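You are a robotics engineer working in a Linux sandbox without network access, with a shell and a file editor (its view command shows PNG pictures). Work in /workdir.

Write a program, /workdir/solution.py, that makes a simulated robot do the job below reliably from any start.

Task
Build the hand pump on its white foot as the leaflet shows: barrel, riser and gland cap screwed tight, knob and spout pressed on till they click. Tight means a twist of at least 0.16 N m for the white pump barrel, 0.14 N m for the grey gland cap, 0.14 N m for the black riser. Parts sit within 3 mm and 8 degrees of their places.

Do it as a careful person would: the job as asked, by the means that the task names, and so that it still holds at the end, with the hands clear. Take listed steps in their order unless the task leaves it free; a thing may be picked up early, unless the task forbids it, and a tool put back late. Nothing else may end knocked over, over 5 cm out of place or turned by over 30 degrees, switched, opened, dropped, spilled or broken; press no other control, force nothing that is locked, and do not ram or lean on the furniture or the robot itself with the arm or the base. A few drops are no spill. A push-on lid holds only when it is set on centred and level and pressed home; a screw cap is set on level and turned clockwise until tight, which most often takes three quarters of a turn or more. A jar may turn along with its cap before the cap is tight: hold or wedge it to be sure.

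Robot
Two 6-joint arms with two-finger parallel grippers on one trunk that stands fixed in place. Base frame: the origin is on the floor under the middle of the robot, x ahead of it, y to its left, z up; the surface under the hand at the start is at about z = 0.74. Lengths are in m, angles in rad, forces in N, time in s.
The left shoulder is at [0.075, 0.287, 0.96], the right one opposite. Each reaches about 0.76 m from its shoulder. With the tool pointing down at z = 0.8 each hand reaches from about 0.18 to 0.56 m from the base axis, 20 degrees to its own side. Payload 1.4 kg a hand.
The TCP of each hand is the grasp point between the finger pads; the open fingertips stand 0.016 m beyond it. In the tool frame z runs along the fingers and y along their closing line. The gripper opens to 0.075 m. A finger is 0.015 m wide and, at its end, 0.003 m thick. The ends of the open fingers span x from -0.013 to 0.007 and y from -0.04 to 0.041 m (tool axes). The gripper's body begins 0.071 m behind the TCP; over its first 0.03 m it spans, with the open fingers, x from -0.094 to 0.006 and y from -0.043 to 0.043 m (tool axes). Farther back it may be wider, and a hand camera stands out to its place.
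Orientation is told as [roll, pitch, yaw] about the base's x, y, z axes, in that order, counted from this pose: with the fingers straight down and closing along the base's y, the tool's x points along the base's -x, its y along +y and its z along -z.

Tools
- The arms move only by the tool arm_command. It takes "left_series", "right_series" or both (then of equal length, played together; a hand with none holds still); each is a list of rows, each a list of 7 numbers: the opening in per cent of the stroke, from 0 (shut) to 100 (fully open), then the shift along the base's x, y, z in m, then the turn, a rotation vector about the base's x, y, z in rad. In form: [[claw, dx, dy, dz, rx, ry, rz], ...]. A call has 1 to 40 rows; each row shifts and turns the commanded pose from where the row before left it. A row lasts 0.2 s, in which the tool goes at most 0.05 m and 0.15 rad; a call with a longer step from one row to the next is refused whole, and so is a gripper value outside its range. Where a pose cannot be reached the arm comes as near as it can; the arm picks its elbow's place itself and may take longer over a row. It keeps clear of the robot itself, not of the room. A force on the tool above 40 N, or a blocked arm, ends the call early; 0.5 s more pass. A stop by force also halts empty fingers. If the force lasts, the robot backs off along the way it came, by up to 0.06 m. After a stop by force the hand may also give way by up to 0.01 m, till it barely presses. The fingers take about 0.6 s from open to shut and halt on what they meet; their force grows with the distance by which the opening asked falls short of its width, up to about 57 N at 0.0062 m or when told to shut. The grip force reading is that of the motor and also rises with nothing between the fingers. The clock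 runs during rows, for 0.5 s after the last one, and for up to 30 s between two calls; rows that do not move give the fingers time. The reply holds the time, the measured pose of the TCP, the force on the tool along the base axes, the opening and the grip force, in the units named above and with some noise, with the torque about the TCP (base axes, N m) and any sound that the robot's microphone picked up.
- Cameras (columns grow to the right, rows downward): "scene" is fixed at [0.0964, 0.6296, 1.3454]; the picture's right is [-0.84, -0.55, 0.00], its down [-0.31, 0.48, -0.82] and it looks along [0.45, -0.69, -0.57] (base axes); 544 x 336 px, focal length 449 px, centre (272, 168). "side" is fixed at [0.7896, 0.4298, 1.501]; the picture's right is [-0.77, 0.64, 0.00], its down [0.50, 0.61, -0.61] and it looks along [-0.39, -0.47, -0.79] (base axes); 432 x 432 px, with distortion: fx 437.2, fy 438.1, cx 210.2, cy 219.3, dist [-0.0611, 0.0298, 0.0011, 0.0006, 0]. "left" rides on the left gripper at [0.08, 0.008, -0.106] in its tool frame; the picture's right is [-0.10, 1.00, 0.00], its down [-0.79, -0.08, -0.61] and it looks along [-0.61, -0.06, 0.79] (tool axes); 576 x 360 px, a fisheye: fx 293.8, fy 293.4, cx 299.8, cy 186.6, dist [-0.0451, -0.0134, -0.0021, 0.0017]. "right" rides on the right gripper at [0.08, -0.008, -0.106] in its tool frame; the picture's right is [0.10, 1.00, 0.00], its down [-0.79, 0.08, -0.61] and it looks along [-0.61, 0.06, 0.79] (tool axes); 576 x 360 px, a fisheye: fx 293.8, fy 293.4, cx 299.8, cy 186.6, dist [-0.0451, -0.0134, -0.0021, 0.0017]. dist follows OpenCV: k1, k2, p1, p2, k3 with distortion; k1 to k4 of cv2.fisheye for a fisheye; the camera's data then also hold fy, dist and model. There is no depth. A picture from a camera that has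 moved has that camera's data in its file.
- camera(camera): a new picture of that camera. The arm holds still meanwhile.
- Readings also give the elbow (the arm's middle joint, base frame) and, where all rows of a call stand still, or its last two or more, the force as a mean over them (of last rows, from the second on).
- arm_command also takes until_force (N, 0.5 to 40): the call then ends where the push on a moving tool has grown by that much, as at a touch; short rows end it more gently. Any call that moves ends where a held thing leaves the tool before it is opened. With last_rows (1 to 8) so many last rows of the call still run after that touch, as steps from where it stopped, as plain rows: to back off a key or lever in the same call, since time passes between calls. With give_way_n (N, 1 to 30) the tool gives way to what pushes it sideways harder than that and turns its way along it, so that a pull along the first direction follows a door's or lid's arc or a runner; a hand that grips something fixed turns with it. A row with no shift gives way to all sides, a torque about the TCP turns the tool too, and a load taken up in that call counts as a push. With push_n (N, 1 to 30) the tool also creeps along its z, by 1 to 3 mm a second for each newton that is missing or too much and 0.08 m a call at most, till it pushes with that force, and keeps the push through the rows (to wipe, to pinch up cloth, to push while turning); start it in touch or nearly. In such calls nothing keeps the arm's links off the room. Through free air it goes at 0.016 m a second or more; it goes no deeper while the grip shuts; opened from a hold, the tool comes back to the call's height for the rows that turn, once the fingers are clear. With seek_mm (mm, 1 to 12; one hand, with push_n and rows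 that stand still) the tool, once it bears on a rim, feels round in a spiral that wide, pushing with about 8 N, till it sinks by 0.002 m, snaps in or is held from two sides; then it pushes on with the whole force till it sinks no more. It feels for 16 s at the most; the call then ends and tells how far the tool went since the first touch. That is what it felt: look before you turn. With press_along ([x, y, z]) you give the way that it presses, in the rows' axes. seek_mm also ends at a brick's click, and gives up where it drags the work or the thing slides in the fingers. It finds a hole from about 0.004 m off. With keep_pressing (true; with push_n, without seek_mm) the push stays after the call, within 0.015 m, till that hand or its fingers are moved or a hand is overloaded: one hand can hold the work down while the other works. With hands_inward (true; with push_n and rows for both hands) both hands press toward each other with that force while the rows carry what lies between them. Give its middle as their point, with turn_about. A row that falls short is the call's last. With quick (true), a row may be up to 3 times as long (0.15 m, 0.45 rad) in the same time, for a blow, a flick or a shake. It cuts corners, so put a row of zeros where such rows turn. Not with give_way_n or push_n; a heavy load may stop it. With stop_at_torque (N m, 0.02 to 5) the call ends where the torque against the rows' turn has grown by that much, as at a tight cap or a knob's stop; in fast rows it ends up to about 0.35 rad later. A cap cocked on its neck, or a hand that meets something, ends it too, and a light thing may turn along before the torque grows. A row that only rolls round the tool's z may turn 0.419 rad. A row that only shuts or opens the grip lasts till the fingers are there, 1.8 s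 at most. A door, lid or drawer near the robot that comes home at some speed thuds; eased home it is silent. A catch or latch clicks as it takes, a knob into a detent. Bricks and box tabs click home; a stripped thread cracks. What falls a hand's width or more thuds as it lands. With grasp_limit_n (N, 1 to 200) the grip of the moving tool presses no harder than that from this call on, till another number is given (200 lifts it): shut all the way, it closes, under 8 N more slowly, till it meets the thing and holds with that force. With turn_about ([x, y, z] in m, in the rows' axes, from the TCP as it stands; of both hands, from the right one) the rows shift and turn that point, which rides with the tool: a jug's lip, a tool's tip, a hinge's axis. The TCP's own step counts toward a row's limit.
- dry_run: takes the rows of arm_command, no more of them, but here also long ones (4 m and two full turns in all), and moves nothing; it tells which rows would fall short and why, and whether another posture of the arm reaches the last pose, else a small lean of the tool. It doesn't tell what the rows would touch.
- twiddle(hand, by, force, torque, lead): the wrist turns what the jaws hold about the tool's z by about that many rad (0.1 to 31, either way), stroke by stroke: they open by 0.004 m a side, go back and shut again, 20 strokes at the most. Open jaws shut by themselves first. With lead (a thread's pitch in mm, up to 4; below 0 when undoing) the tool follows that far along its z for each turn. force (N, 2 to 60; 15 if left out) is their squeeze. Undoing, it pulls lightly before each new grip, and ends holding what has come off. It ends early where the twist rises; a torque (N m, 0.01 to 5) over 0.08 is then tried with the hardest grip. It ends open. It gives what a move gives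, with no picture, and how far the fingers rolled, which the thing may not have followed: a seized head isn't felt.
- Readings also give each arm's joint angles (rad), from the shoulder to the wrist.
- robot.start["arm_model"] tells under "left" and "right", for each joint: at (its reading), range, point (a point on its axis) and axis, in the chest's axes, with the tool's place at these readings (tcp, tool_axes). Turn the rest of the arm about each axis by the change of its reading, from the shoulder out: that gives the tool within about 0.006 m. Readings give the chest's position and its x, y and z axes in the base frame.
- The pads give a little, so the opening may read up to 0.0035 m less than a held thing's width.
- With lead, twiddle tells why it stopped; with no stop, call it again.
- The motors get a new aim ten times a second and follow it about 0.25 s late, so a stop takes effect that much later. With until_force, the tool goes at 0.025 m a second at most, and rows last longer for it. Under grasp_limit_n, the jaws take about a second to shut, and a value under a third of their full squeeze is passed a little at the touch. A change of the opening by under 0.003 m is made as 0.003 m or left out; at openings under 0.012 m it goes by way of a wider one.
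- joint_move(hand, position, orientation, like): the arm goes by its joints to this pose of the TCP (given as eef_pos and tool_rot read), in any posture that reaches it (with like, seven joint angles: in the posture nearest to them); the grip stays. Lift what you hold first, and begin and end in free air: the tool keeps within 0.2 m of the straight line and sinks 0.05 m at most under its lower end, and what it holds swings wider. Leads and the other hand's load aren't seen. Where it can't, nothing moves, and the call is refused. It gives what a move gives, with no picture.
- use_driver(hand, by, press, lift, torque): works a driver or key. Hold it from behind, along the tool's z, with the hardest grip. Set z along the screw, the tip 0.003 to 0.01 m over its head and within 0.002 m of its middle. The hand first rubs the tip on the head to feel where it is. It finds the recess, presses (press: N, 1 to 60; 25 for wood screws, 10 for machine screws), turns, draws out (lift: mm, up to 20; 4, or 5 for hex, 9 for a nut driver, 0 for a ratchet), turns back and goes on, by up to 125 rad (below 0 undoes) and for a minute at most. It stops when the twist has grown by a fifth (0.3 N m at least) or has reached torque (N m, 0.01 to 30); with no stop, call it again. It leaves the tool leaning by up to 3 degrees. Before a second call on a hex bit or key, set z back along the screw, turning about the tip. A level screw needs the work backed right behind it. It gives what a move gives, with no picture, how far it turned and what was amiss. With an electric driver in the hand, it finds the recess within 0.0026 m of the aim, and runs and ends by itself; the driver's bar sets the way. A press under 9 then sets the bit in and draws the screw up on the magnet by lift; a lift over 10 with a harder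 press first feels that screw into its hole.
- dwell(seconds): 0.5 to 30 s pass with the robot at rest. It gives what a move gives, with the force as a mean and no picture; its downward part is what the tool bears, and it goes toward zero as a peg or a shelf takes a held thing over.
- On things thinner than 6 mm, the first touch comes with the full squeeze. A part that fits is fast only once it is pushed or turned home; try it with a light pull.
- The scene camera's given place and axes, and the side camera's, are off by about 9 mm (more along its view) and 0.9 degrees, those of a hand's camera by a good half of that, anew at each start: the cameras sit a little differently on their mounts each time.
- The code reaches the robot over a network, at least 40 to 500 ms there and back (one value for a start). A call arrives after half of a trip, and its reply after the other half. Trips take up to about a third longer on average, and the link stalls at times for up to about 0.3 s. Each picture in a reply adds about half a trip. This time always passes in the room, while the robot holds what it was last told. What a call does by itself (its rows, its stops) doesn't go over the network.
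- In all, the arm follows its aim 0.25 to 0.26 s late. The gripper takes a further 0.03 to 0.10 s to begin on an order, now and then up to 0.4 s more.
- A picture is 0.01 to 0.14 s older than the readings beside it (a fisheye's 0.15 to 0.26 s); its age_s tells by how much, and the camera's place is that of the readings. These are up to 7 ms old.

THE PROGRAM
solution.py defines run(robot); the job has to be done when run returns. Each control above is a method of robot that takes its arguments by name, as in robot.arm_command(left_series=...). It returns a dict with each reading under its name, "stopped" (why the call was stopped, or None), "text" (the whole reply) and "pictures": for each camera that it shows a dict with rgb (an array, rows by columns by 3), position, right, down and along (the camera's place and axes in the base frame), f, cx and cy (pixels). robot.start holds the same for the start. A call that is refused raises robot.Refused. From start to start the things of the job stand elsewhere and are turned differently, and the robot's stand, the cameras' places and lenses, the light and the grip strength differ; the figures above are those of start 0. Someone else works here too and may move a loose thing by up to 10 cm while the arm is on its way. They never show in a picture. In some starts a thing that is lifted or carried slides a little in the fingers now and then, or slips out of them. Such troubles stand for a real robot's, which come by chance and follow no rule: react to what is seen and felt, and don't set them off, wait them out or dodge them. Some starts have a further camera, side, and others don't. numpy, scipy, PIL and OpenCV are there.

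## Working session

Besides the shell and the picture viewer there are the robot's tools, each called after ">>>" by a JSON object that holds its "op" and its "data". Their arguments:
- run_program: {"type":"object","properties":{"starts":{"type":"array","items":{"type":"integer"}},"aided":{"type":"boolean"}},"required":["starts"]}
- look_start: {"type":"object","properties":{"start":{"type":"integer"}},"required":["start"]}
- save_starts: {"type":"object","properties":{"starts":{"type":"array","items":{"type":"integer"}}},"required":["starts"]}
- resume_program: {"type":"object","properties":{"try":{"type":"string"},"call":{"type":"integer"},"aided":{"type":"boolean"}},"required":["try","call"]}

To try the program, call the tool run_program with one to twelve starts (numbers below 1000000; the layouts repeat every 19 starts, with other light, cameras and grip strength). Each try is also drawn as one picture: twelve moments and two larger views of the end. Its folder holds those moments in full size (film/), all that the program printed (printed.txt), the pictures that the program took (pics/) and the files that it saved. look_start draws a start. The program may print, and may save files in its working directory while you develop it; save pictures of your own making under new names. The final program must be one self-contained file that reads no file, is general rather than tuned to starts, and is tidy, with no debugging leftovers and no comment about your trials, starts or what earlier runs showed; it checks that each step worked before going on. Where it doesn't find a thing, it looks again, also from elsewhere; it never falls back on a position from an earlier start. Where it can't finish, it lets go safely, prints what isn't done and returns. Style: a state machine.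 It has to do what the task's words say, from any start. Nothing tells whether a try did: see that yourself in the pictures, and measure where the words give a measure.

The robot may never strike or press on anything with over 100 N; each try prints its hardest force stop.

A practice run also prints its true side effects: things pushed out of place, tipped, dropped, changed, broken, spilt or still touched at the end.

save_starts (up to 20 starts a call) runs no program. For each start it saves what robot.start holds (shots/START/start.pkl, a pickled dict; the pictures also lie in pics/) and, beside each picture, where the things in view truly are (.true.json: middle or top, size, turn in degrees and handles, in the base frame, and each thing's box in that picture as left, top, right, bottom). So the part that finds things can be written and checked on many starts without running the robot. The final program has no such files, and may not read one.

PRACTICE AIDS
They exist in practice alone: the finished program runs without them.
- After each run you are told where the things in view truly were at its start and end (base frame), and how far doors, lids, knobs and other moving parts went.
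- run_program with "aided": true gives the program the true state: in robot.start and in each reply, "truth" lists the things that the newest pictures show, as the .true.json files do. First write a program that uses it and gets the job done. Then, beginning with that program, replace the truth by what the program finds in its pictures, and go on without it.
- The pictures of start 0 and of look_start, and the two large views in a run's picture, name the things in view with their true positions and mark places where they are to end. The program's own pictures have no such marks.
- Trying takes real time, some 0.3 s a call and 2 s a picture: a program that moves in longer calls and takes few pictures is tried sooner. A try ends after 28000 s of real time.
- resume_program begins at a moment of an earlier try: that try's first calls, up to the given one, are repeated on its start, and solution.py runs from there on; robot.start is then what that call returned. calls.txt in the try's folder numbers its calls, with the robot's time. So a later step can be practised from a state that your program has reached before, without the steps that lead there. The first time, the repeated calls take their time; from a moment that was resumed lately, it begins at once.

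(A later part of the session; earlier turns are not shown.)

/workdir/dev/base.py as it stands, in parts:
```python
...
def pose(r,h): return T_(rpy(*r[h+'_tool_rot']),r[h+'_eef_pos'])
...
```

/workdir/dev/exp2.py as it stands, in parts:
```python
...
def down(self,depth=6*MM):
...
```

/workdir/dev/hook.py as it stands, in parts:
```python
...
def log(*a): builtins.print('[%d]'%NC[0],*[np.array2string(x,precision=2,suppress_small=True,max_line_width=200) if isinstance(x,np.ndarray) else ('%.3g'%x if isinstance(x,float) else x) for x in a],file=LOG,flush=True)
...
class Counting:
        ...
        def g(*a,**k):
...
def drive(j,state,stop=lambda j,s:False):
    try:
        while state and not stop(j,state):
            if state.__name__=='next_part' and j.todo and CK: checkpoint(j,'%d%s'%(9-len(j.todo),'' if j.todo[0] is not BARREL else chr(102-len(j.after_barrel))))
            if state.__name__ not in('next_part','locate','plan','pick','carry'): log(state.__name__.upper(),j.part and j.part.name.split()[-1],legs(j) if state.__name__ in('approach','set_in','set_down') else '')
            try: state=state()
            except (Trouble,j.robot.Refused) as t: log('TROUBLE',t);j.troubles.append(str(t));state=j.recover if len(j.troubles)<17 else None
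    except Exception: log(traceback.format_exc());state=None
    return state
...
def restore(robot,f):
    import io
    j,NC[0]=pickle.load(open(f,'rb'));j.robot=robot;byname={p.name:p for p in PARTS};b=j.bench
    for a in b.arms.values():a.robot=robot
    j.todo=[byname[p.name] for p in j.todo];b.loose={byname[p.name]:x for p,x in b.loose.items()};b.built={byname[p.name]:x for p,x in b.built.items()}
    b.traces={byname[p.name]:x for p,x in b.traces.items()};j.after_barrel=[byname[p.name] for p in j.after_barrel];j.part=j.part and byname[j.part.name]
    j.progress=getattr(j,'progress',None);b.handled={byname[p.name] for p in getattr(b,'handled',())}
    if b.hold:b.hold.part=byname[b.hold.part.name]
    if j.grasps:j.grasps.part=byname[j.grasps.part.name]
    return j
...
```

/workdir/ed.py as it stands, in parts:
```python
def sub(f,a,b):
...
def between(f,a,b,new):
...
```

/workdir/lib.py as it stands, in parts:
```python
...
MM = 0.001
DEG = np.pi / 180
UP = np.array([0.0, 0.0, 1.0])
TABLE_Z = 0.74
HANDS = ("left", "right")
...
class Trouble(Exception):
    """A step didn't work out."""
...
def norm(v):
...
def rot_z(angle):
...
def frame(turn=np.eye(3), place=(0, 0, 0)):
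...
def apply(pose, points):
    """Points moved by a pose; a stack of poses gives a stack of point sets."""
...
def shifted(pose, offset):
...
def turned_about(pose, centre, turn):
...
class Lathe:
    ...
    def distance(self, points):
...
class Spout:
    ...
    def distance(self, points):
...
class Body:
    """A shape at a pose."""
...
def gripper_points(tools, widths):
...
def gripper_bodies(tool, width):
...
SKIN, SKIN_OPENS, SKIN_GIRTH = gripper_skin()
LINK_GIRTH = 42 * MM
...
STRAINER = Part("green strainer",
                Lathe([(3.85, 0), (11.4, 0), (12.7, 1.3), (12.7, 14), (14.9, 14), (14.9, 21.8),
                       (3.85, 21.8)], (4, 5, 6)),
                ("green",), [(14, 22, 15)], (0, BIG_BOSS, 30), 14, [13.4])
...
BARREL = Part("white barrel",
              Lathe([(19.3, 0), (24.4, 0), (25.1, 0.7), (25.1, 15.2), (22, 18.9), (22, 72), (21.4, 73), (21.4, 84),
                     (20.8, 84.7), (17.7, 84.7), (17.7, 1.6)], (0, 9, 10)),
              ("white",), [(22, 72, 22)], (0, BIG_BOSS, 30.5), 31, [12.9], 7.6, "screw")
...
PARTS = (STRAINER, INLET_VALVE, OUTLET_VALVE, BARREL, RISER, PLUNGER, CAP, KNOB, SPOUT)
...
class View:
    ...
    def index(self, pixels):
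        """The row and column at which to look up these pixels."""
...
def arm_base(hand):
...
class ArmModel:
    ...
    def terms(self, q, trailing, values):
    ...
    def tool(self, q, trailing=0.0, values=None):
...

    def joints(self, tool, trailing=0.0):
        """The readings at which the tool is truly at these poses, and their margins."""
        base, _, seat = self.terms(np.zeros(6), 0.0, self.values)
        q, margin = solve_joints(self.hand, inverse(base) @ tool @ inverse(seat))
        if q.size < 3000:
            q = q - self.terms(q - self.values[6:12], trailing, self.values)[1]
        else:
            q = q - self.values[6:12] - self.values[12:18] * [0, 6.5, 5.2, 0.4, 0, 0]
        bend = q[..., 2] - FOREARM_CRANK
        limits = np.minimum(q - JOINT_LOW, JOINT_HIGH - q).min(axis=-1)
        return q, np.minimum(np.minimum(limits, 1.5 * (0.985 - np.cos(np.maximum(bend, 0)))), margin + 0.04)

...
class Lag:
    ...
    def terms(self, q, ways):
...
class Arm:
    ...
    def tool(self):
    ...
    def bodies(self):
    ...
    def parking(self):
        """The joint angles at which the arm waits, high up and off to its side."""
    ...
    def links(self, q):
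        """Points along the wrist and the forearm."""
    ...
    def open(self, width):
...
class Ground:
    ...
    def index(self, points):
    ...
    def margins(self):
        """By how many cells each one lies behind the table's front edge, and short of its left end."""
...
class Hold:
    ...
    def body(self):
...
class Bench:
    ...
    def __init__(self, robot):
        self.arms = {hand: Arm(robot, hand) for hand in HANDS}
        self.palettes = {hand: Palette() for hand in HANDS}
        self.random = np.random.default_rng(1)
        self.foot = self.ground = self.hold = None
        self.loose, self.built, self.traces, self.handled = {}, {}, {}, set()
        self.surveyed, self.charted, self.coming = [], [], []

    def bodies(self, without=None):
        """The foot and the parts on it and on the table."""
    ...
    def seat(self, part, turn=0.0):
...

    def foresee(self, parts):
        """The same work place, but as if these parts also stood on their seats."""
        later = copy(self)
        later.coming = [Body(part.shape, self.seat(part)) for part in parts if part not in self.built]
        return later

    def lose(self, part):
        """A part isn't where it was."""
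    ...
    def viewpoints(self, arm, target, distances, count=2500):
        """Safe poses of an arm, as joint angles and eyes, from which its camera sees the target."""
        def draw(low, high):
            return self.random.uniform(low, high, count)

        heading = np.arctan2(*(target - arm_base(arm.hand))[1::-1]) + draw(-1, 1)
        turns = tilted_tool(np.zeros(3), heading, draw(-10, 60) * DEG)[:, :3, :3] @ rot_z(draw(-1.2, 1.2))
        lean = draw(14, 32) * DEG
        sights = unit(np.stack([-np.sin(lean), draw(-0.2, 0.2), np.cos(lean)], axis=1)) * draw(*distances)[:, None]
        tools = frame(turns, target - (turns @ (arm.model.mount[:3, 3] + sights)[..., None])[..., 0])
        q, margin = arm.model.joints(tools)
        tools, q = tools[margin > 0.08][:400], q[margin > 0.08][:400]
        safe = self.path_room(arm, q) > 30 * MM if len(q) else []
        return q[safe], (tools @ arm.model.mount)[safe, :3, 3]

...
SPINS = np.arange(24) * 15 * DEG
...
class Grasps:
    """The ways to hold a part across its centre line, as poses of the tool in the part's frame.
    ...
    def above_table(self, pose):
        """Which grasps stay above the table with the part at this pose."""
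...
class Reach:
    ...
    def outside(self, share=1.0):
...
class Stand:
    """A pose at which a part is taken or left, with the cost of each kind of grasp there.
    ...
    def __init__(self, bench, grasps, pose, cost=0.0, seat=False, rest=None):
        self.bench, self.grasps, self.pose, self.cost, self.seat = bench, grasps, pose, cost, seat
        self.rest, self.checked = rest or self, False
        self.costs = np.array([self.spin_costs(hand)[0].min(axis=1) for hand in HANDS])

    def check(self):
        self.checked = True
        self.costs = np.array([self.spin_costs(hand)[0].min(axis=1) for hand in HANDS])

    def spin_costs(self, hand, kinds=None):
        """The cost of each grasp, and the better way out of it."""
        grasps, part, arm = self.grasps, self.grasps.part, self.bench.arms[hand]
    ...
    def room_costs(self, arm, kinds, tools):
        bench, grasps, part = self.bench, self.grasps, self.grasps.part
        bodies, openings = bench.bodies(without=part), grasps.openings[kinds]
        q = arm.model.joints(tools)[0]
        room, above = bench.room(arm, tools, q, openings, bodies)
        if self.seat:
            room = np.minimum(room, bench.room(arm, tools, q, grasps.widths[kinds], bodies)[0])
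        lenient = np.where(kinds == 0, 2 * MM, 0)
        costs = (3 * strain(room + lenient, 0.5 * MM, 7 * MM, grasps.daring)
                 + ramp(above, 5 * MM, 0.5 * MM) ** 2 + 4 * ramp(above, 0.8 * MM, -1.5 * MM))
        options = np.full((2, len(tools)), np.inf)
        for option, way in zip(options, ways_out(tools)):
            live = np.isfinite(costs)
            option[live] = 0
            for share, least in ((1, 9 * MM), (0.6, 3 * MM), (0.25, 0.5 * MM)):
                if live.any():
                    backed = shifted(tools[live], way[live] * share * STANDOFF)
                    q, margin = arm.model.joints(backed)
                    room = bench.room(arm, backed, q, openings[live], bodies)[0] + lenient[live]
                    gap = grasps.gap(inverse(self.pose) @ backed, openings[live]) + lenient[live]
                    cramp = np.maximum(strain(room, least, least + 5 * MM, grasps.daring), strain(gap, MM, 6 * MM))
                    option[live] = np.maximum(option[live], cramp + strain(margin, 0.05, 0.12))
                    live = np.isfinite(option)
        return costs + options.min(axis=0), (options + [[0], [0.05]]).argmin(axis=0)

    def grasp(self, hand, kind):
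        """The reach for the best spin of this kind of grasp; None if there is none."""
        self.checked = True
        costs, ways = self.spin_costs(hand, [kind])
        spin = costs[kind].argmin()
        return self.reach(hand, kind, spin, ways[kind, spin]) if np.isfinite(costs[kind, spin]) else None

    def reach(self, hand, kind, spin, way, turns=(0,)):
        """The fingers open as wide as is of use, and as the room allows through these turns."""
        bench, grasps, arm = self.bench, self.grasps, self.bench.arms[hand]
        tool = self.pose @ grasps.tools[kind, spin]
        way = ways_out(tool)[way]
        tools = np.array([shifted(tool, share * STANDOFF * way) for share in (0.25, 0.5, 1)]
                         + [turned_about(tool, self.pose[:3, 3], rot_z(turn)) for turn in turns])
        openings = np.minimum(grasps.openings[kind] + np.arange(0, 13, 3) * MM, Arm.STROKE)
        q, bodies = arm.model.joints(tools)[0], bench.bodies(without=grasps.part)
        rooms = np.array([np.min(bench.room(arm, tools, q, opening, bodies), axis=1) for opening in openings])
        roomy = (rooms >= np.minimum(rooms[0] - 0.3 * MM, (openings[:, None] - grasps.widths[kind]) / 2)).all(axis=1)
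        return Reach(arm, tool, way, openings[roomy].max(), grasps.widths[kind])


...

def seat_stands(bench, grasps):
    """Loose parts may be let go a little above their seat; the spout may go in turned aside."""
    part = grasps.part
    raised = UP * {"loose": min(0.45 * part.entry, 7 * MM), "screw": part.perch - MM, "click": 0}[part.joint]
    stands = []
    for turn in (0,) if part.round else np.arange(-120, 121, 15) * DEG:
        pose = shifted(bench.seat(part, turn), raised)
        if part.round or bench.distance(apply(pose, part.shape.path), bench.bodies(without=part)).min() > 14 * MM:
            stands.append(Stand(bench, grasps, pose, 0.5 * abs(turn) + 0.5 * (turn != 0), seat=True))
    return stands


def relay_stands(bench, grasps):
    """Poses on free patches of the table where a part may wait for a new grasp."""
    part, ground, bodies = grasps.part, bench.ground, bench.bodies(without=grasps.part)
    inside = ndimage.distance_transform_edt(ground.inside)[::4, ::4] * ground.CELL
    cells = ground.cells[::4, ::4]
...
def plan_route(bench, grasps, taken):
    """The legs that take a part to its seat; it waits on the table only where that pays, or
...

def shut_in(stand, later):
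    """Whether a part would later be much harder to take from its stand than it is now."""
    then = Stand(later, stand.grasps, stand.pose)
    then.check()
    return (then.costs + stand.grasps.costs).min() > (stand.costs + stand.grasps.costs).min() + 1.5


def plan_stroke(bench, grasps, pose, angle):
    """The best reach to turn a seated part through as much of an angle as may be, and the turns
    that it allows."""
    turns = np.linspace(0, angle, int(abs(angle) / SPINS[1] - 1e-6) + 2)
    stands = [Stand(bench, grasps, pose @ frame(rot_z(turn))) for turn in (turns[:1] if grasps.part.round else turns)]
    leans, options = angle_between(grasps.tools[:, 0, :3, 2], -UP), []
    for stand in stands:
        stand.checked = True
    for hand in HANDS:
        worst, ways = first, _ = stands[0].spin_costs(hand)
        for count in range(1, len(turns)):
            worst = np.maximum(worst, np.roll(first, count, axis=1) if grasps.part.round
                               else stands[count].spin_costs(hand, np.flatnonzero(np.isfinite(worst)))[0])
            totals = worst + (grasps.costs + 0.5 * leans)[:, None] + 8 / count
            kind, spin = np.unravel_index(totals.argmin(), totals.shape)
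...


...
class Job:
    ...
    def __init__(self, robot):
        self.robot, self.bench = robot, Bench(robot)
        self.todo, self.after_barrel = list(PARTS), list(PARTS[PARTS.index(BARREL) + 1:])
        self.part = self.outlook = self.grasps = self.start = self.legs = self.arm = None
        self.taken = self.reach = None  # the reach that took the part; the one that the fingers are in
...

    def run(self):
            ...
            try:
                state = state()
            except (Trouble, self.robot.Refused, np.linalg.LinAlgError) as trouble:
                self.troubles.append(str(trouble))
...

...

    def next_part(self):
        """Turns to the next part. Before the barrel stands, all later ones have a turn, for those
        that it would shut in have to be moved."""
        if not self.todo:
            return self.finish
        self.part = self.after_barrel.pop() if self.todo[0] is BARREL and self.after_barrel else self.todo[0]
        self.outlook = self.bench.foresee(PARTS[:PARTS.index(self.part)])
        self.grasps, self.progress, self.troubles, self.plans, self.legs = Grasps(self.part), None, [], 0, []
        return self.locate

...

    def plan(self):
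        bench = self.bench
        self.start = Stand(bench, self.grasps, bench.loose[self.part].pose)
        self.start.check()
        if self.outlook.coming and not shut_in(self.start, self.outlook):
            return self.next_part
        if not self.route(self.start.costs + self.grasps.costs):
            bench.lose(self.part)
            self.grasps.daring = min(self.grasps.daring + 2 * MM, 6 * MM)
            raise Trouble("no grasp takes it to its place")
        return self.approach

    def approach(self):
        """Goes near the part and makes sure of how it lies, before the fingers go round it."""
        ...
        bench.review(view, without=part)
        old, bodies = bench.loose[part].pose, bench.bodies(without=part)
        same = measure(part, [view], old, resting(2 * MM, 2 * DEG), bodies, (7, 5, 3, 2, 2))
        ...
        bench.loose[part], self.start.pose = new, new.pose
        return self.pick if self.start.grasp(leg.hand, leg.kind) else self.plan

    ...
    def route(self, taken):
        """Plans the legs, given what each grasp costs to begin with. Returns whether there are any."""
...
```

```bash
cd /workdir && cat ed.py && cat > e.py <<'E'
from ed import *
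M,P,J,B='src/45_motion.py','src/75_planning.py','src/80_job.py','src/70_bench.py'
sub(M,'''    def joints(self, tool, trailing=0.0):
        """The readings at which the tool is truly at these poses, and their margins."""''','''    def joints(self, tool, trailing=0.0, rough=False):
        """The readings at which the tool is truly at these poses, and their margins. The rough
        ones, for planning, go by the torques of a usual posture."""''')
sub(M,'''        if q.size < 3000:
            q = q - self.terms(q - self.values[6:12], trailing, self.values)[1]
        else:
            q = q - self.values[6:12] - self.values[12:18] * [0, 6.5, 5.2, 0.4, 0, 0]
''','''        if rough:
            q = q - self.values[6:12] - self.values[12:18] * [0, 6.5, 5.2, 0.4, 0, 0]
        else:
            q = q - self.terms(q - self.values[6:12], trailing, self.values)[1]
''')
sub(B,'''        q, margin = arm.model.joints(tools)
        tools, q = tools[margin''','''        q, margin = arm.model.joints(tools, rough=True)
        tools, q = tools[margin''')
sub(B,'''self.surveyed, self.charted, self.coming = [], [], []''','''self.surveyed, self.charted, self.coming, self.reserved = [], [], [], []''')
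sub(B,'''    def foresee(self, parts):
        """The same work place, but as if these parts also stood on their seats."""
        later = copy(self)
''','''    def foresee(self, parts, reserved):
        """The same work place, but as if these parts also stood on their seats, and with some
        bodies near which nothing is to be laid down."""
        later = copy(self)
        later.reserved = reserved
''')
sub(P,'''        q, margin = arm.model.joints(tools)
        if self.seat:
            margin = np.minimum(margin, arm.model.joints(shifted(tools, UP * (part.entry + 20 * MM)))[1])
''','''        q, margin = arm.model.joints(tools, rough=True)
        if self.seat:
            margin = np.minimum(margin, arm.model.joints(shifted(tools, UP * (part.entry + 20 * MM)), rough=True)[1])
''')
sub(P,'''        q = arm.model.joints(tools)[0]
        room, above''','''        q = arm.model.joints(tools, rough=True)[0]
        room, above''')
sub(P,'''arm.model.joints(backed)''','''arm.model.joints(backed, rough=True)''')
sub(P,'''        self.costs = np.array([self.spin_costs(hand)[0].min(axis=1) for hand in HANDS])

    def spin_costs''','''        self.costs = np.array([self.spin_costs(hand)[0].min(axis=1) for hand in HANDS])
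        return self

    def taking(self):
        """What it costs each hand to take the part from here by each kind of grasp."""
        return self.costs + self.grasps.costs

    def spin_costs''')
between(P,'    def grasp(self, hand, kind):','    def reach(self, hand','''    def allows(self, hand, kind):
        return np.isfinite(self.spin_costs(hand, [kind])[0]).any()

    def grasp(self, hand, kind):
        """The reach for the best spin of this kind of grasp."""
        costs, ways = self.spin_costs(hand, [kind])
        spin = costs[kind].argmin()
        if np.isinf(costs[kind, spin]):
            raise Trouble("there is no room for the hand")
        return self.reach(hand, kind, spin, ways[kind, spin])

''')
sub(P,'''    part, ground, bodies = grasps.part, bench.ground, bench.bodies(without=grasps.part)
''','''    part, ground, bodies = grasps.part, bench.ground, bench.bodies(without=grasps.part) + bench.reserved
''')
between(P,'def shut_in(','def plan_stroke','''def shut_in(stand, later):
    """Whether a part would later be much harder to take from its stand than it is now."""
    return Stand(later, stand.grasps, stand.pose).check().taking().min() > stand.taking().min() + 1.5


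def in_the_way(stand):
    """The loose parts that make it much harder to take a part from its stand, each with the
    gripper's bodies along the way that they block."""
    bare = copy(stand.bench)
    bare.loose = {}
    alone = Stand(bare, stand.grasps, stand.pose).check()
    if stand.taking().min() <= alone.taking().min() + 3:
        return []
    side, kind = np.unravel_index(alone.taking().argmin(), alone.costs.shape)
    reach = alone.grasp(HANDS[side], kind)
    way = [body for share in (0, 0.5, 1) for body in gripper_bodies(reach.outside(share), reach.opening)]
    return [(part, way) for part, sighting in stand.bench.loose.items() if part is not stand.grasps.part
            and min(body.distance(apply(sighting.pose, part.skin)).min() for body in way) < 8 * MM]


''')
sub(J,'''        self.todo, self.after_barrel = list(PARTS), list(PARTS[PARTS.index(BARREL) + 1:])
''','''        self.todo, self.made_way = list(PARTS), set()
        # Before the barrel stands, all later parts have a turn, for those that it would shut in have to be moved.
        place = PARTS.index(BARREL)
        self.turns = [(part, []) for part in PARTS[:place] + PARTS[:place:-1] + PARTS[place:]]
''')
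sub(J,'self.robot.Refused, np.linalg.LinAlgError)','self.robot.Refused, ValueError)')
between(J,'    def next_part(self):','        self.grasps, self.progress, self.troubles','''    def next_part(self):
        """A part whose turn comes before the earlier ones are built in is at most moved aside."""
        if not self.turns:
            return self.finish
        self.part, reserved = self.turns.pop(0)
        self.outlook = self.bench.foresee(PARTS[:PARTS.index(self.part)], reserved)
''')
between(J,'    def plan(self):','            bench.lose(self.part)\n            self.grasps.daring','''    def plan(self):
        bench, outlook = self.bench, self.outlook
        self.start = Stand(bench, self.grasps, bench.loose[self.part].pose).check()
        if outlook.coming and not (outlook.reserved or shut_in(self.start, outlook)):
            return self.next_part
        if not (outlook.coming or self.progress):
            first = [(other, way) for other, way in in_the_way(self.start) if (other, self.part) not in self.made_way]
            if first:
                self.made_way |= {(other, self.part) for other, _ in first}
                self.turns[:0] = [*first, (self.part, [])]
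                return self.next_part
        if not self.route(self.start.taking()):
''')
sub(J,'return self.pick if self.start.grasp(leg.hand, leg.kind) else self.plan','return self.pick if self.start.allows(leg.hand, leg.kind) else self.plan')
H='dev/hook.py'
sub(H,"""'' if j.todo[0] is not BARREL else chr(102-len(j.after_barrel))))""","""('' if j.todo[0] is not BARREL else chr(108-len(j.turns)) if len(j.turns)<12 else 'z')+('x' if j.turns[0][1] else 'y' if any(p is j.todo[0] for _,p in j.made_way) else '')))""")
sub(H,"j.after_barrel=[byname[p.name] for p in j.after_barrel];","j.made_way={(byname[p.name],byname[q.name]) for p,q in getattr(j,'made_way',())};j.turns=[(byname[p.name],w) for p,w in j.turns] if hasattr(j,'turns') else [(byname[p.name],[]) for p in [x for x in j.todo if PARTS.index(x)<3]+j.after_barrel[::-1]+[x for x in j.todo if PARTS.index(x)>=3]];b.reserved=[];")
sub(H,"except (Trouble,j.robot.Refused) as t: log('TROUBLE',t)","except (Trouble,j.robot.Refused,ValueError) as t: log('TROUBLE',t,'' if isinstance(t,Trouble) else traceback.format_exc())")
E
python e.py && python build.py && awk 'length>120' lib.py; grep -n "\.grasp(\|\.checked" src/*.py
```

```text
def sub(f,a,b):
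    f='/workdir/src/'+f if '/' not in f else f
    t=open(f).read();assert t.count(a)==1,(f,a,t.count(a));open(f,'w').write(t.replace(a,b))
def between(f,a,b,new):
    f='/workdir/src/'+f if '/' not in f else f
    t=open(f).read();assert t.count(a)==1,(f,a,t.count(a));i=t.index(a);j=t.index(b,i) if b else len(t);open(f,'w').write(t[:i]+new+t[j:])
src/75_planning.py:125:        self.rest, self.checked = rest or self, False
src/75_planning.py:129:        self.checked = True
src/75_planning.py:155:        if self.checked and np.isfinite(costs).any():
src/75_planning.py:309:        unchecked = {stand for leg in legs for stand in (leg.goal, leg.goal.rest) if not stand.checked}
src/75_planning.py:333:    reach = alone.grasp(HANDS[side], kind)
src/75_planning.py:346:        stand.checked = True
src/80_job.py:84:        view = self.draw_near(self.start.grasp(leg.hand, leg.kind))
src/80_job.py:98:        reach = self.reach = self.start.grasp(leg.hand, leg.kind)
src/80_job.py:138:        arm, reach = hold.arm, stand.grasp(hold.arm.hand, 0)
src/80_job.py:168:        arm, reach = hold.arm, self.legs[0].goal.grasp(hold.arm.hand, 0)
```

```bash
cd /workdir/dev && cat /tmp/mc_rest.txt | tail -3; cat > q2.py <<'E'
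from hook import *
import sys
class R: start=None
GG={p:Grasps(p) for p in PARTS}
for run in sys.argv[1:]:
  for f in sorted(glob.glob('/workdir/runs/%s*/0.ck'%run)):
    j=restore(R,f);b=j.bench;o=f.split('/')[3]+' L%d'%(int(f.split('/')[3].split('start')[1])%19)
    for a in b.arms.values(): a.q=a.aim=a.parking()
    for i,part in enumerate(PARTS):
        if part in b.loose:
            G=GG[part];G.above={};s=Stand(b,G,b.loose[part].pose).check();c=s.taking().min()
            if c>2:
                bare=copy(b);bare.loose={};c2=Stand(bare,G,s.pose).check().taking().min();o+=' | %s %.1f/%.1f'%(part.name.split()[-1],c,c2)
                for other,way in in_the_way(s):
                    out=b.foresee(PARTS[:PARTS.index(other)],way);GG[other].above={};s2=Stand(b,GG[other],b.loose[other].pose).check()
                    legs,v=plan_route(out,GG[other],s2.taking());o+=' <-%s %.1f %s'%(other.name.split()[-1],v,legs and legs[0].goal.pose[:2,3].round(2))
            del b.loose[part]
        b.built[part]=b.seat(part)
    print(o,flush=True)
E
timeout 570 python q2.py 047 043 041 040
```

```text
blue knob none 0 of 25 legs [ 0 15 10] 160s
grey gland cap none 0 of 25 legs [ 0 19  6] 136s
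yellow outlet valve none 0 of 25 legs [ 0  6 10  9] 402s
047_start176 L5
047_start177 L6
047_start178 L7
047_start179 L8 | strainer 9.5/5.0 <-barrel 3.7 [ 0.46 -0.34]
047_start180 L9 | barrel inf/inf
047_start182 L11
043_start143 L10 | spout 6.3/6.3
043_start147 L14
043_start149 L16
043_start153 L1 | barrel 12.3/12.3 | riser 2.4/2.4
043_start156 L4 | spout 3.4/3.4
043_start162 L10 | spout 6.2/6.2
041_start140 L7
041_start142 L9 | barrel inf/inf
041_start143 L10 | spout 6.4/6.4
041_start145 L12
041_start146 L13 | barrel 2.6/2.6
041_start148 L15
040_start131 L17
040_start132 L18
040_start134 L1 | barrel 11.9/11.9 | riser 2.4/2.4
040_start135 L2
040_start138 L5
040_start141 L8 | strainer 9.3/5.2 <-barrel 3.3 [ 0.3  -0.38]
```

```bash
cd /workdir/dev && cat > q1.py <<'E'
from hook import *
class R: start=None
j=restore(R,'/workdir/runs/047_start179/0.ck');b=j.bench;part=STRAINER
G=Grasps(part);pose=b.loose[part].pose
bare=copy(b);bare.loose={}
s=Stand(bare,G,pose).check();hand='right';arm=b.arms[hand]
c,w=s.spin_costs(hand);al=G.above_table(pose);tools=pose@G.tools[al];q,m=arm.model.joints(tools,rough=True);ok=m>.06
tools,q,m=tools[ok],q[ok],m[ok];kinds=np.nonzero(al)[0][ok];c=c[al][ok]
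pts=gripper_points(tools,G.openings[kinds]);links=arm.links(q)
for i in np.argsort(c+G.costs[kinds])[:14]:
    o='k%d tilt %.0f m %.2f cost %.1f+%.1f above %.1f'%(kinds[i],np.arccos(-tools[i,2,2])/DEG,m[i],c[i],G.costs[kinds[i]],(pts[i,:,2]-TABLE_Z-SKIN_GIRTH/2).min()*1e3)
    for name,body in [('foot',b.bodies()[0])]+[(p.name.split()[-1],Body(p.shape,x.pose)) for p,x in b.loose.items() if p is not part]:
        d=body.distance(pts[i])-SKIN_GIRTH;l=body.distance(links[i]).min()-.6*LINK_GIRTH
        if min(d.min(),l)<.01:o+=' | %s %.1f %s link %.0f'%(name,d.min()*1e3,(SKIN[d.argmin()]*1e3).round(),l*1e3)
    print(o)
E
python q1.py
```

```text
k144 tilt 50 m 0.09 cost 3.7+1.3 above 6.8 | barrel -6.4 [  86.   22. -135.] link 14
k360 tilt 50 m 0.09 cost 3.7+1.4 above 9.8 | barrel -4.0 [  86.   22. -135.] link 14
k142 tilt 50 m 0.08 cost 4.2+1.1 above 9.4 | barrel -4.6 [ 107.   22. -119.] link 14
k141 tilt 50 m 0.07 cost 4.8+0.9 above 7.8 | barrel -7.0 [ 107.   22. -119.] link 14
k357 tilt 50 m 0.07 cost 4.8+0.9 above 10.8 | barrel -6.0 [ 107.   22. -119.] link 14
k358 tilt 50 m 0.08 cost 4.2+1.7 above 12.4 | barrel -4.0 [ 107.   22. -119.] link 14
k143 tilt 50 m 0.06 cost 5.0+1.1 above 11.4 | barrel -6.4 [ 107.   22. -119.] link 14
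k359 tilt 50 m 0.06 cost 5.0+1.6 above 14.4 | barrel -6.2 [ 107.   22. -119.] link 14
k352 tilt 40 m 0.06 cost 7.6+1.9 above 13.0 | foot 0.9 [ 107.  -22. -119.] link 15
k140 tilt 50 m 0.40 cost inf+0.5 above 5.3 | foot -18.1 [ 107.   22. -119.] link 16 | barrel -0.1 [ 107.  -22. -119.] link 24
k140 tilt 50 m 0.41 cost inf+0.5 above 5.3 | foot -17.4 [ 107.  -22. -119.] link 15
k140 tilt 50 m 0.08 cost inf+0.5 above 5.3 | foot -10.7 [ 107.  -22. -119.] link 20
k139 tilt 50 m 0.36 cost inf+0.5 above 1.4 | foot -16.6 [ 91. -22. -97.] link 16
k138 tilt 40 m 0.09 cost inf+1.2 above 7.7 | foot -4.3 [ 107.  -22. -119.] link 15
```

```bash
cd /workdir/dev && cat > q1.py <<'E'
from hook import *
class R: start=None
for run,part in (('047_start179',STRAINER),('040_start141',STRAINER),('047_start180',BARREL),('041_start142',BARREL),('043_start153',BARREL),('040_start134',BARREL)):
    j=restore(R,'/workdir/runs/%s/0.ck'%run);b=j.bench
    for p in PARTS[:PARTS.index(part)]: b.built[p]=b.seat(p);b.loose.pop(p,0)
    G=Grasps(part);pose=b.loose[part].pose;t=time.time()
    print(run,part.name,np.array([Stand(b,G,pose@frame(rot_z(d*DEG))).check().taking().min() for d in np.arange(0,15,1.5)]).round(1),time.time()-t)
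    if part is BARREL:
        G.daring=.006;s=Stand(b,G,pose).check()
        side,kind=np.unravel_index(s.taking().argmin(),s.costs.shape);r=s.grasp(HANDS[side],kind);arm=r.arm
        pts=gripper_points(r.tool,G.openings[kind]);q,m=arm.model.joints(r.tool)
        d=b.bodies()[0].distance(pts)-SKIN_GIRTH;g=b.ground.distance(pts)-.002-SKIN_GIRTH
        print('   best %.1f'%s.taking().min(),HANDS[side],'tilt %.0f m %.2f foot %.1f'%(np.arccos(-r.tool[2,2])/DEG,m,d.min()*1e3),(SKIN[d.argmin()]*1e3).round(),'ground %.1f'%(g.min()*1e3),(SKIN[g.argmin()]*1e3).round(),'gap part-foot %.1f'%(b.bodies()[0].distance(apply(pose,part.skin)).min()*1e3),G.costs[kind],pose[:3,2],pose[:3,3])
E
python q1.py
```

```text
047_start179 green strainer [9.5 7.8 8.4 inf inf inf inf inf inf inf] 0.3062257766723633
040_start141 green strainer [9.3 7.5 9.  inf inf inf 9.4 inf inf inf] 0.2791872024536133
047_start180 white barrel [inf inf inf inf inf 8.2 5.8 6.4 9.1 inf] 0.7134175300598145
   best 6.2 left tilt 20 m 0.41 foot -1.8 [-7. -2. 16.] ground 82.4 [-96. -23. -51.] gap part-foot 1.0 0.0940813148788926 [-0.0448  0.9979 -0.0467] [0.5674 0.0076 0.7655]
041_start142 white barrel [inf inf inf inf inf 8.3 6.1 7.2 inf inf] 0.7599568367004395
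   best 6.2 left tilt 20 m 0.42 foot -1.8 [-7. -2. 16.] ground 79.8 [-96. -23. -51.] gap part-foot 0.9 0.0940813148788926 [-0.0322  0.9977 -0.059 ] [0.5653 0.0075 0.7661]
043_start153 white barrel [12.3 12.6  inf  inf  inf  inf  inf  inf  inf 13.8] 0.1894383430480957
   best 12.3 left tilt 45 m 0.08 foot 3.9 [-96. -23. -51.] ground 55.0 [ 7.  2. 16.] gap part-foot 39.6 3.090321428571428 [-0.471  -0.8809 -0.0468] [0.7256 0.1398 0.7656]
040_start134 white barrel [11.9 12.3  inf  inf  inf  inf  inf 16.1 12.8 13.4] 0.23030781745910645
   best 11.9 left tilt 45 m 0.09 foot 4.0 [-96. -23. -51.] ground 52.7 [ 7.  2. 16.] gap part-foot 39.6 3.090321428571428 [-0.4645 -0.8844 -0.0449] [0.7275 0.1433 0.7655]
```

```bash
cd /workdir/dev && cat /tmp/mc_rest.txt | tail -1; pkill -f mc.py; cat > mc2.py <<'E'
# mc2.py seed n: parts put at the places of other parts; how often no hand can take them
from hook import *
import sys
class R: start=None
fs={}
for f in sorted(glob.glob('/workdir/runs/04[0-9]_*/0.ck')): fs[int(f.split('/')[3].split('start')[1])%19]=f
rg=np.random.default_rng(int(sys.argv[1]));GG={p:Grasps(p) for p in PARTS};out=[]
only=[globals()[n] for n in sys.argv[3:]] or PARTS
for L,f in sorted(fs.items()):
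    j=restore(R,f);b=j.bench;L0=dict(b.loose);b.loose={}
    for a in b.arms.values(): a.q=a.aim=a.parking()
    spots=[apply(x.pose,p.shape.middle) for p,x in L0.items()]
    for part in only:
        if part not in L0: continue
        b.built={p:b.seat(p) for p in PARTS[:min(3,PARTS.index(part))]};G=GG[part];old=L0[part].pose;mid=apply(old,part.shape.middle)
        for spot in spots*int(sys.argv[2]):
            pose=shifted(turned_about(old,mid,rot_z(rg.uniform(0,7))),(spot-mid+rg.uniform(-.015,.015,3))*[1,1,0]);pts=apply(pose,part.skin)
            gap=b.bodies()[0].distance(pts).min()
            if gap<.001 or b.ground.distance(pts).min()<.004: continue
            G.above={};G.daring=0;c=c0=Stand(b,G,pose).check().taking().min();c6=c
            if c>4 and part.round: c6=c=min(Stand(b,G,pose@frame(rot_z(d*DEG))).check().taking().min() for d in (0,3,6,9,12))
            if np.isinf(c):
                G.daring=.006;c6=min(Stand(b,G,pose@frame(rot_z(d*DEG))).check().taking().min() for d in ((0,3,6,9,12) if part.round else (0,)))
            m=apply(pose,part.shape.middle);far=min(norm((m-arm_base(h))[:2]) for h in HANDS)
            out.append((PARTS.index(part),L,c0,c,c6,gap,far,pose))
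            if np.isinf(c6): print('  none',part.name,'L',L,m[:2].round(3),'far %.3f gap %.0f ground %.0f'%(far,gap*1e3,b.ground.distance(pts).min()*1e3),pose[:2,2].round(1),flush=True)
pickle.dump((fs,out),open('/tmp/mc2_%s.pkl'%sys.argv[1],'wb'))
o=np.array([x[:7] for x in out])
for i,p in enumerate(PARTS):
    x=o[o[:,0]==i]
    if len(x): print(p.name,len(x),'inf plain/fine/daring',np.isinf(x[:,2:5]).sum(0),'>5:',(x[:,3]>5).sum())
E
timeout 575 python mc2.py 1 1
```

```text
plunger none 0 of 25 legs [ 0 13 12] 320s
  none green strainer L 1 [0.703 0.094] far 0.675 gap 40 ground 78 [0. 0.]
  none red inlet valve L 1 [0.715 0.093] far 0.687 gap 40 ground 69 [-0. -0.]
  none yellow outlet valve L 1 [0.7   0.108] far 0.668 gap 40 ground 87 [ 0. -0.]
  none black riser L 1 [0.72  0.106] far 0.688 gap 40 ground 60 [0.2 1. ]
  none grey gland cap L 1 [0.719 0.116] far 0.685 gap 41 ground 51 [0. 0.]
  none blue knob L 1 [0.701 0.091] far 0.674 gap 40 ground 78 [-0.  0.]
  none spout L 1 [0.708 0.116] far 0.673 gap 41 ground 42 [-0.9 -0.3]
  none green strainer L 4 [0.73  0.217] far 0.675 gap 40 ground 53 [-0. -0.]
  none grey gland cap L 4 [0.725 0.226] far 0.669 gap 41 ground 49 [-0. -0.]
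  none spout L 4 [0.716 0.216] far 0.661 gap 41 ground 31 [ 0.1 -1. ]
```

```bash
cd /workdir/dev; (nohup python -u mc2.py 1 1 > /tmp/mc2.txt 2>&1 &); cd ..; cat > dev/lay.py <<'E'
# distance of each part from the nearest shoulder in the 19 layouts
from hook import *
class R: start=None
fs={}
for f in sorted(glob.glob('/workdir/runs/04[0-9]_*/0.ck')+glob.glob('/workdir/runs/03[6-8]_*/0.ck')): fs[int(f.split('/')[3].split('start')[1])%19]=f
print('   ',[p.name.split()[-1] for p in PARTS])
for L,f in sorted(fs.items()):
    j=restore(R,f);b=j.bench
    print(L,b.foot[:2,3].round(2),' '.join('%4.0f'%(1e3*min(norm((apply(b.loose[p].pose,p.shape.middle)-arm_base(h))[:2]) for h in HANDS)) if p in b.loose else '   -' for p in PARTS),'|',' '.join('%3.0f'%(1e3*b.bodies()[0].distance(apply(b.loose[p].pose,p.skin)).min()) if p in b.loose else '  -' for p in PARTS))
E
cd dev && python lay.py
```

```text
    ['strainer', 'valve', 'valve', 'barrel', 'riser', 'plunger', 'cap', 'knob', 'spout']
1 [0.57 0.13]  396  371  440  675  582  490  389  406  450 |  40  40  40  40  34  40  41  40   8
2 [ 0.46 -0.15]  591  462  292  398  317  623  522  630  358 |  40  37  40  40   2  40  41  40  35
4 [ 0.56 -0.02]  345  461  467  666  355  503  435  436  402 |  40  40  29  40  40  40  41  40  41
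5 [ 0.51 -0.02]  458  413  468  479  402  620  381  594    - |  35  40   4  40  17  37  41  40   -
6 [0.47 0.08]  402  502  360  398  603  323  524  310  442 |  35  40  40  40  40  40  21  40   8
7 [ 0.47 -0.02]  297  408  420  457  585  395  558  548  267 |  40  40  40  40  28  40  33  31  41
8 [ 0.46 -0.14]  648  421  403  500  331  341  527  579    - |  40  40  40  10  38  40  41  34   -
9 [0.49 0.08]  369  598  334  564  305  440  340  512  488 |  29  40  40   1  40  40  41  40  41
10 [ 0.47 -0.12]  414  301  489  609  542  599  390  413  524 |  40  40  40  40   6  40  36  40   3
11 [0.48 0.08]  411  459  388  534  325  508  572  338  337 |  36  40  40  20  40  40  16  40  41
12 [0.48 0.13]  273  391  350  396  535  345  447  530  494 |  40  40  40  40  40   6  41  40  41
13 [ 0.52 -0.01]  460  616  495  608  538  455  438  379  273 |  40  40  40  25  40  17  41  40  41
14 [0.49 0.09]  288  513  458  581  542  419  410  309    - |  40  40  40  40  40  40  13  40   -
15 [0.47 0.13]  425  566  373  532  537  337  454  363    - |  39  24  40  40  19  40  41  36   -
16 [0.48 0.03]  600  405  557  555  382  316  371  460  420 |  40  40  29  40  38  40  41  40  41
17 [ 0.47 -0.02]  401  331  434  351  427  493  377  470  239 |  40  40  40  17  40  40  41  40  41
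18 [0.48 0.08]  538  383  373  504  538  599  282  356  506 |  38  33  40  40  40  40  41  40  11
```

```bash
cd /workdir && cat > e.py <<'E'
from ed import *
P,J='src/75_planning.py','src/80_job.py'
sub(P,'''def seat_stands(bench, grasps):''','''def taking_stand(bench, grasps, pose):
    """The stand of a part that is to be taken. Where a round one is hard to take, the spins
    between the usual ones are tried as well."""
    stands = [Stand(bench, grasps, pose).check()]
    if grasps.part.round and stands[0].taking().min() > 3:
        stands += [Stand(bench, grasps, pose @ frame(rot_z(share * SPINS[1]))).check() for share in np.arange(1, 5) / 5]
    return min(stands, key=lambda stand: stand.taking().min())


def seat_stands(bench, grasps):''')
sub(P,'return Stand(later, stand.grasps, stand.pose).check().taking()','return taking_stand(later, stand.grasps, stand.pose).taking()')
sub(P,'alone = Stand(bare, stand.grasps, stand.pose).check()','alone = taking_stand(bare, stand.grasps, stand.pose)')
sub(J,'''        self.start = Stand(bench, self.grasps, bench.loose[self.part].pose).check()
''','''        self.start = taking_stand(bench, self.grasps, bench.loose[self.part].pose)
''')
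sub(J,'''old, bodies = bench.loose[part].pose, bench.bodies(without=part)''','''old, bodies = self.start.pose, bench.bodies(without=part)''')
E
python e.py && python build.py && awk 'length>120' lib.py; cd dev; sed -i 's/s=Stand(b,G,b.loose\[part\].pose).check()/s=taking_stand(b,G,b.loose[part].pose)/; s/c2=Stand(bare,G,s.pose).check()/c2=taking_stand(bare,G,s.pose)/' q2.py; timeout 300 python q2.py 047_start179 047_start180 040_start141 043_start153; cat /tmp/mc2.txt
```

```text
047_start179 L8 | strainer 8.4/0.7 <-barrel 3.7 [ 0.46 -0.34]
047_start180 L9 | barrel 5.8/5.8
040_start141 L8 | strainer 9.0/0.7 <-barrel 3.3 [ 0.3  -0.38]
043_start153 L1 | barrel 12.3/12.3 | riser 2.4/2.4
  none green strainer L 1 [0.703 0.094] far 0.675 gap 40 ground 78 [0. 0.]
  none red inlet valve L 1 [0.715 0.093] far 0.687 gap 40 ground 69 [-0. -0.]
  none yellow outlet valve L 1 [0.7   0.108] far 0.668 gap 40 ground 87 [ 0. -0.]
  none black riser L 1 [0.72  0.106] far 0.688 gap 40 ground 60 [0.2 1. ]
  none grey gland cap L 1 [0.719 0.116] far 0.685 gap 41 ground 51 [0. 0.]
  none blue knob L 1 [0.701 0.091] far 0.674 gap 40 ground 78 [-0.  0.]
  none spout L 1 [0.708 0.116] far 0.673 gap 41 ground 42 [-0.9 -0.3]
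```

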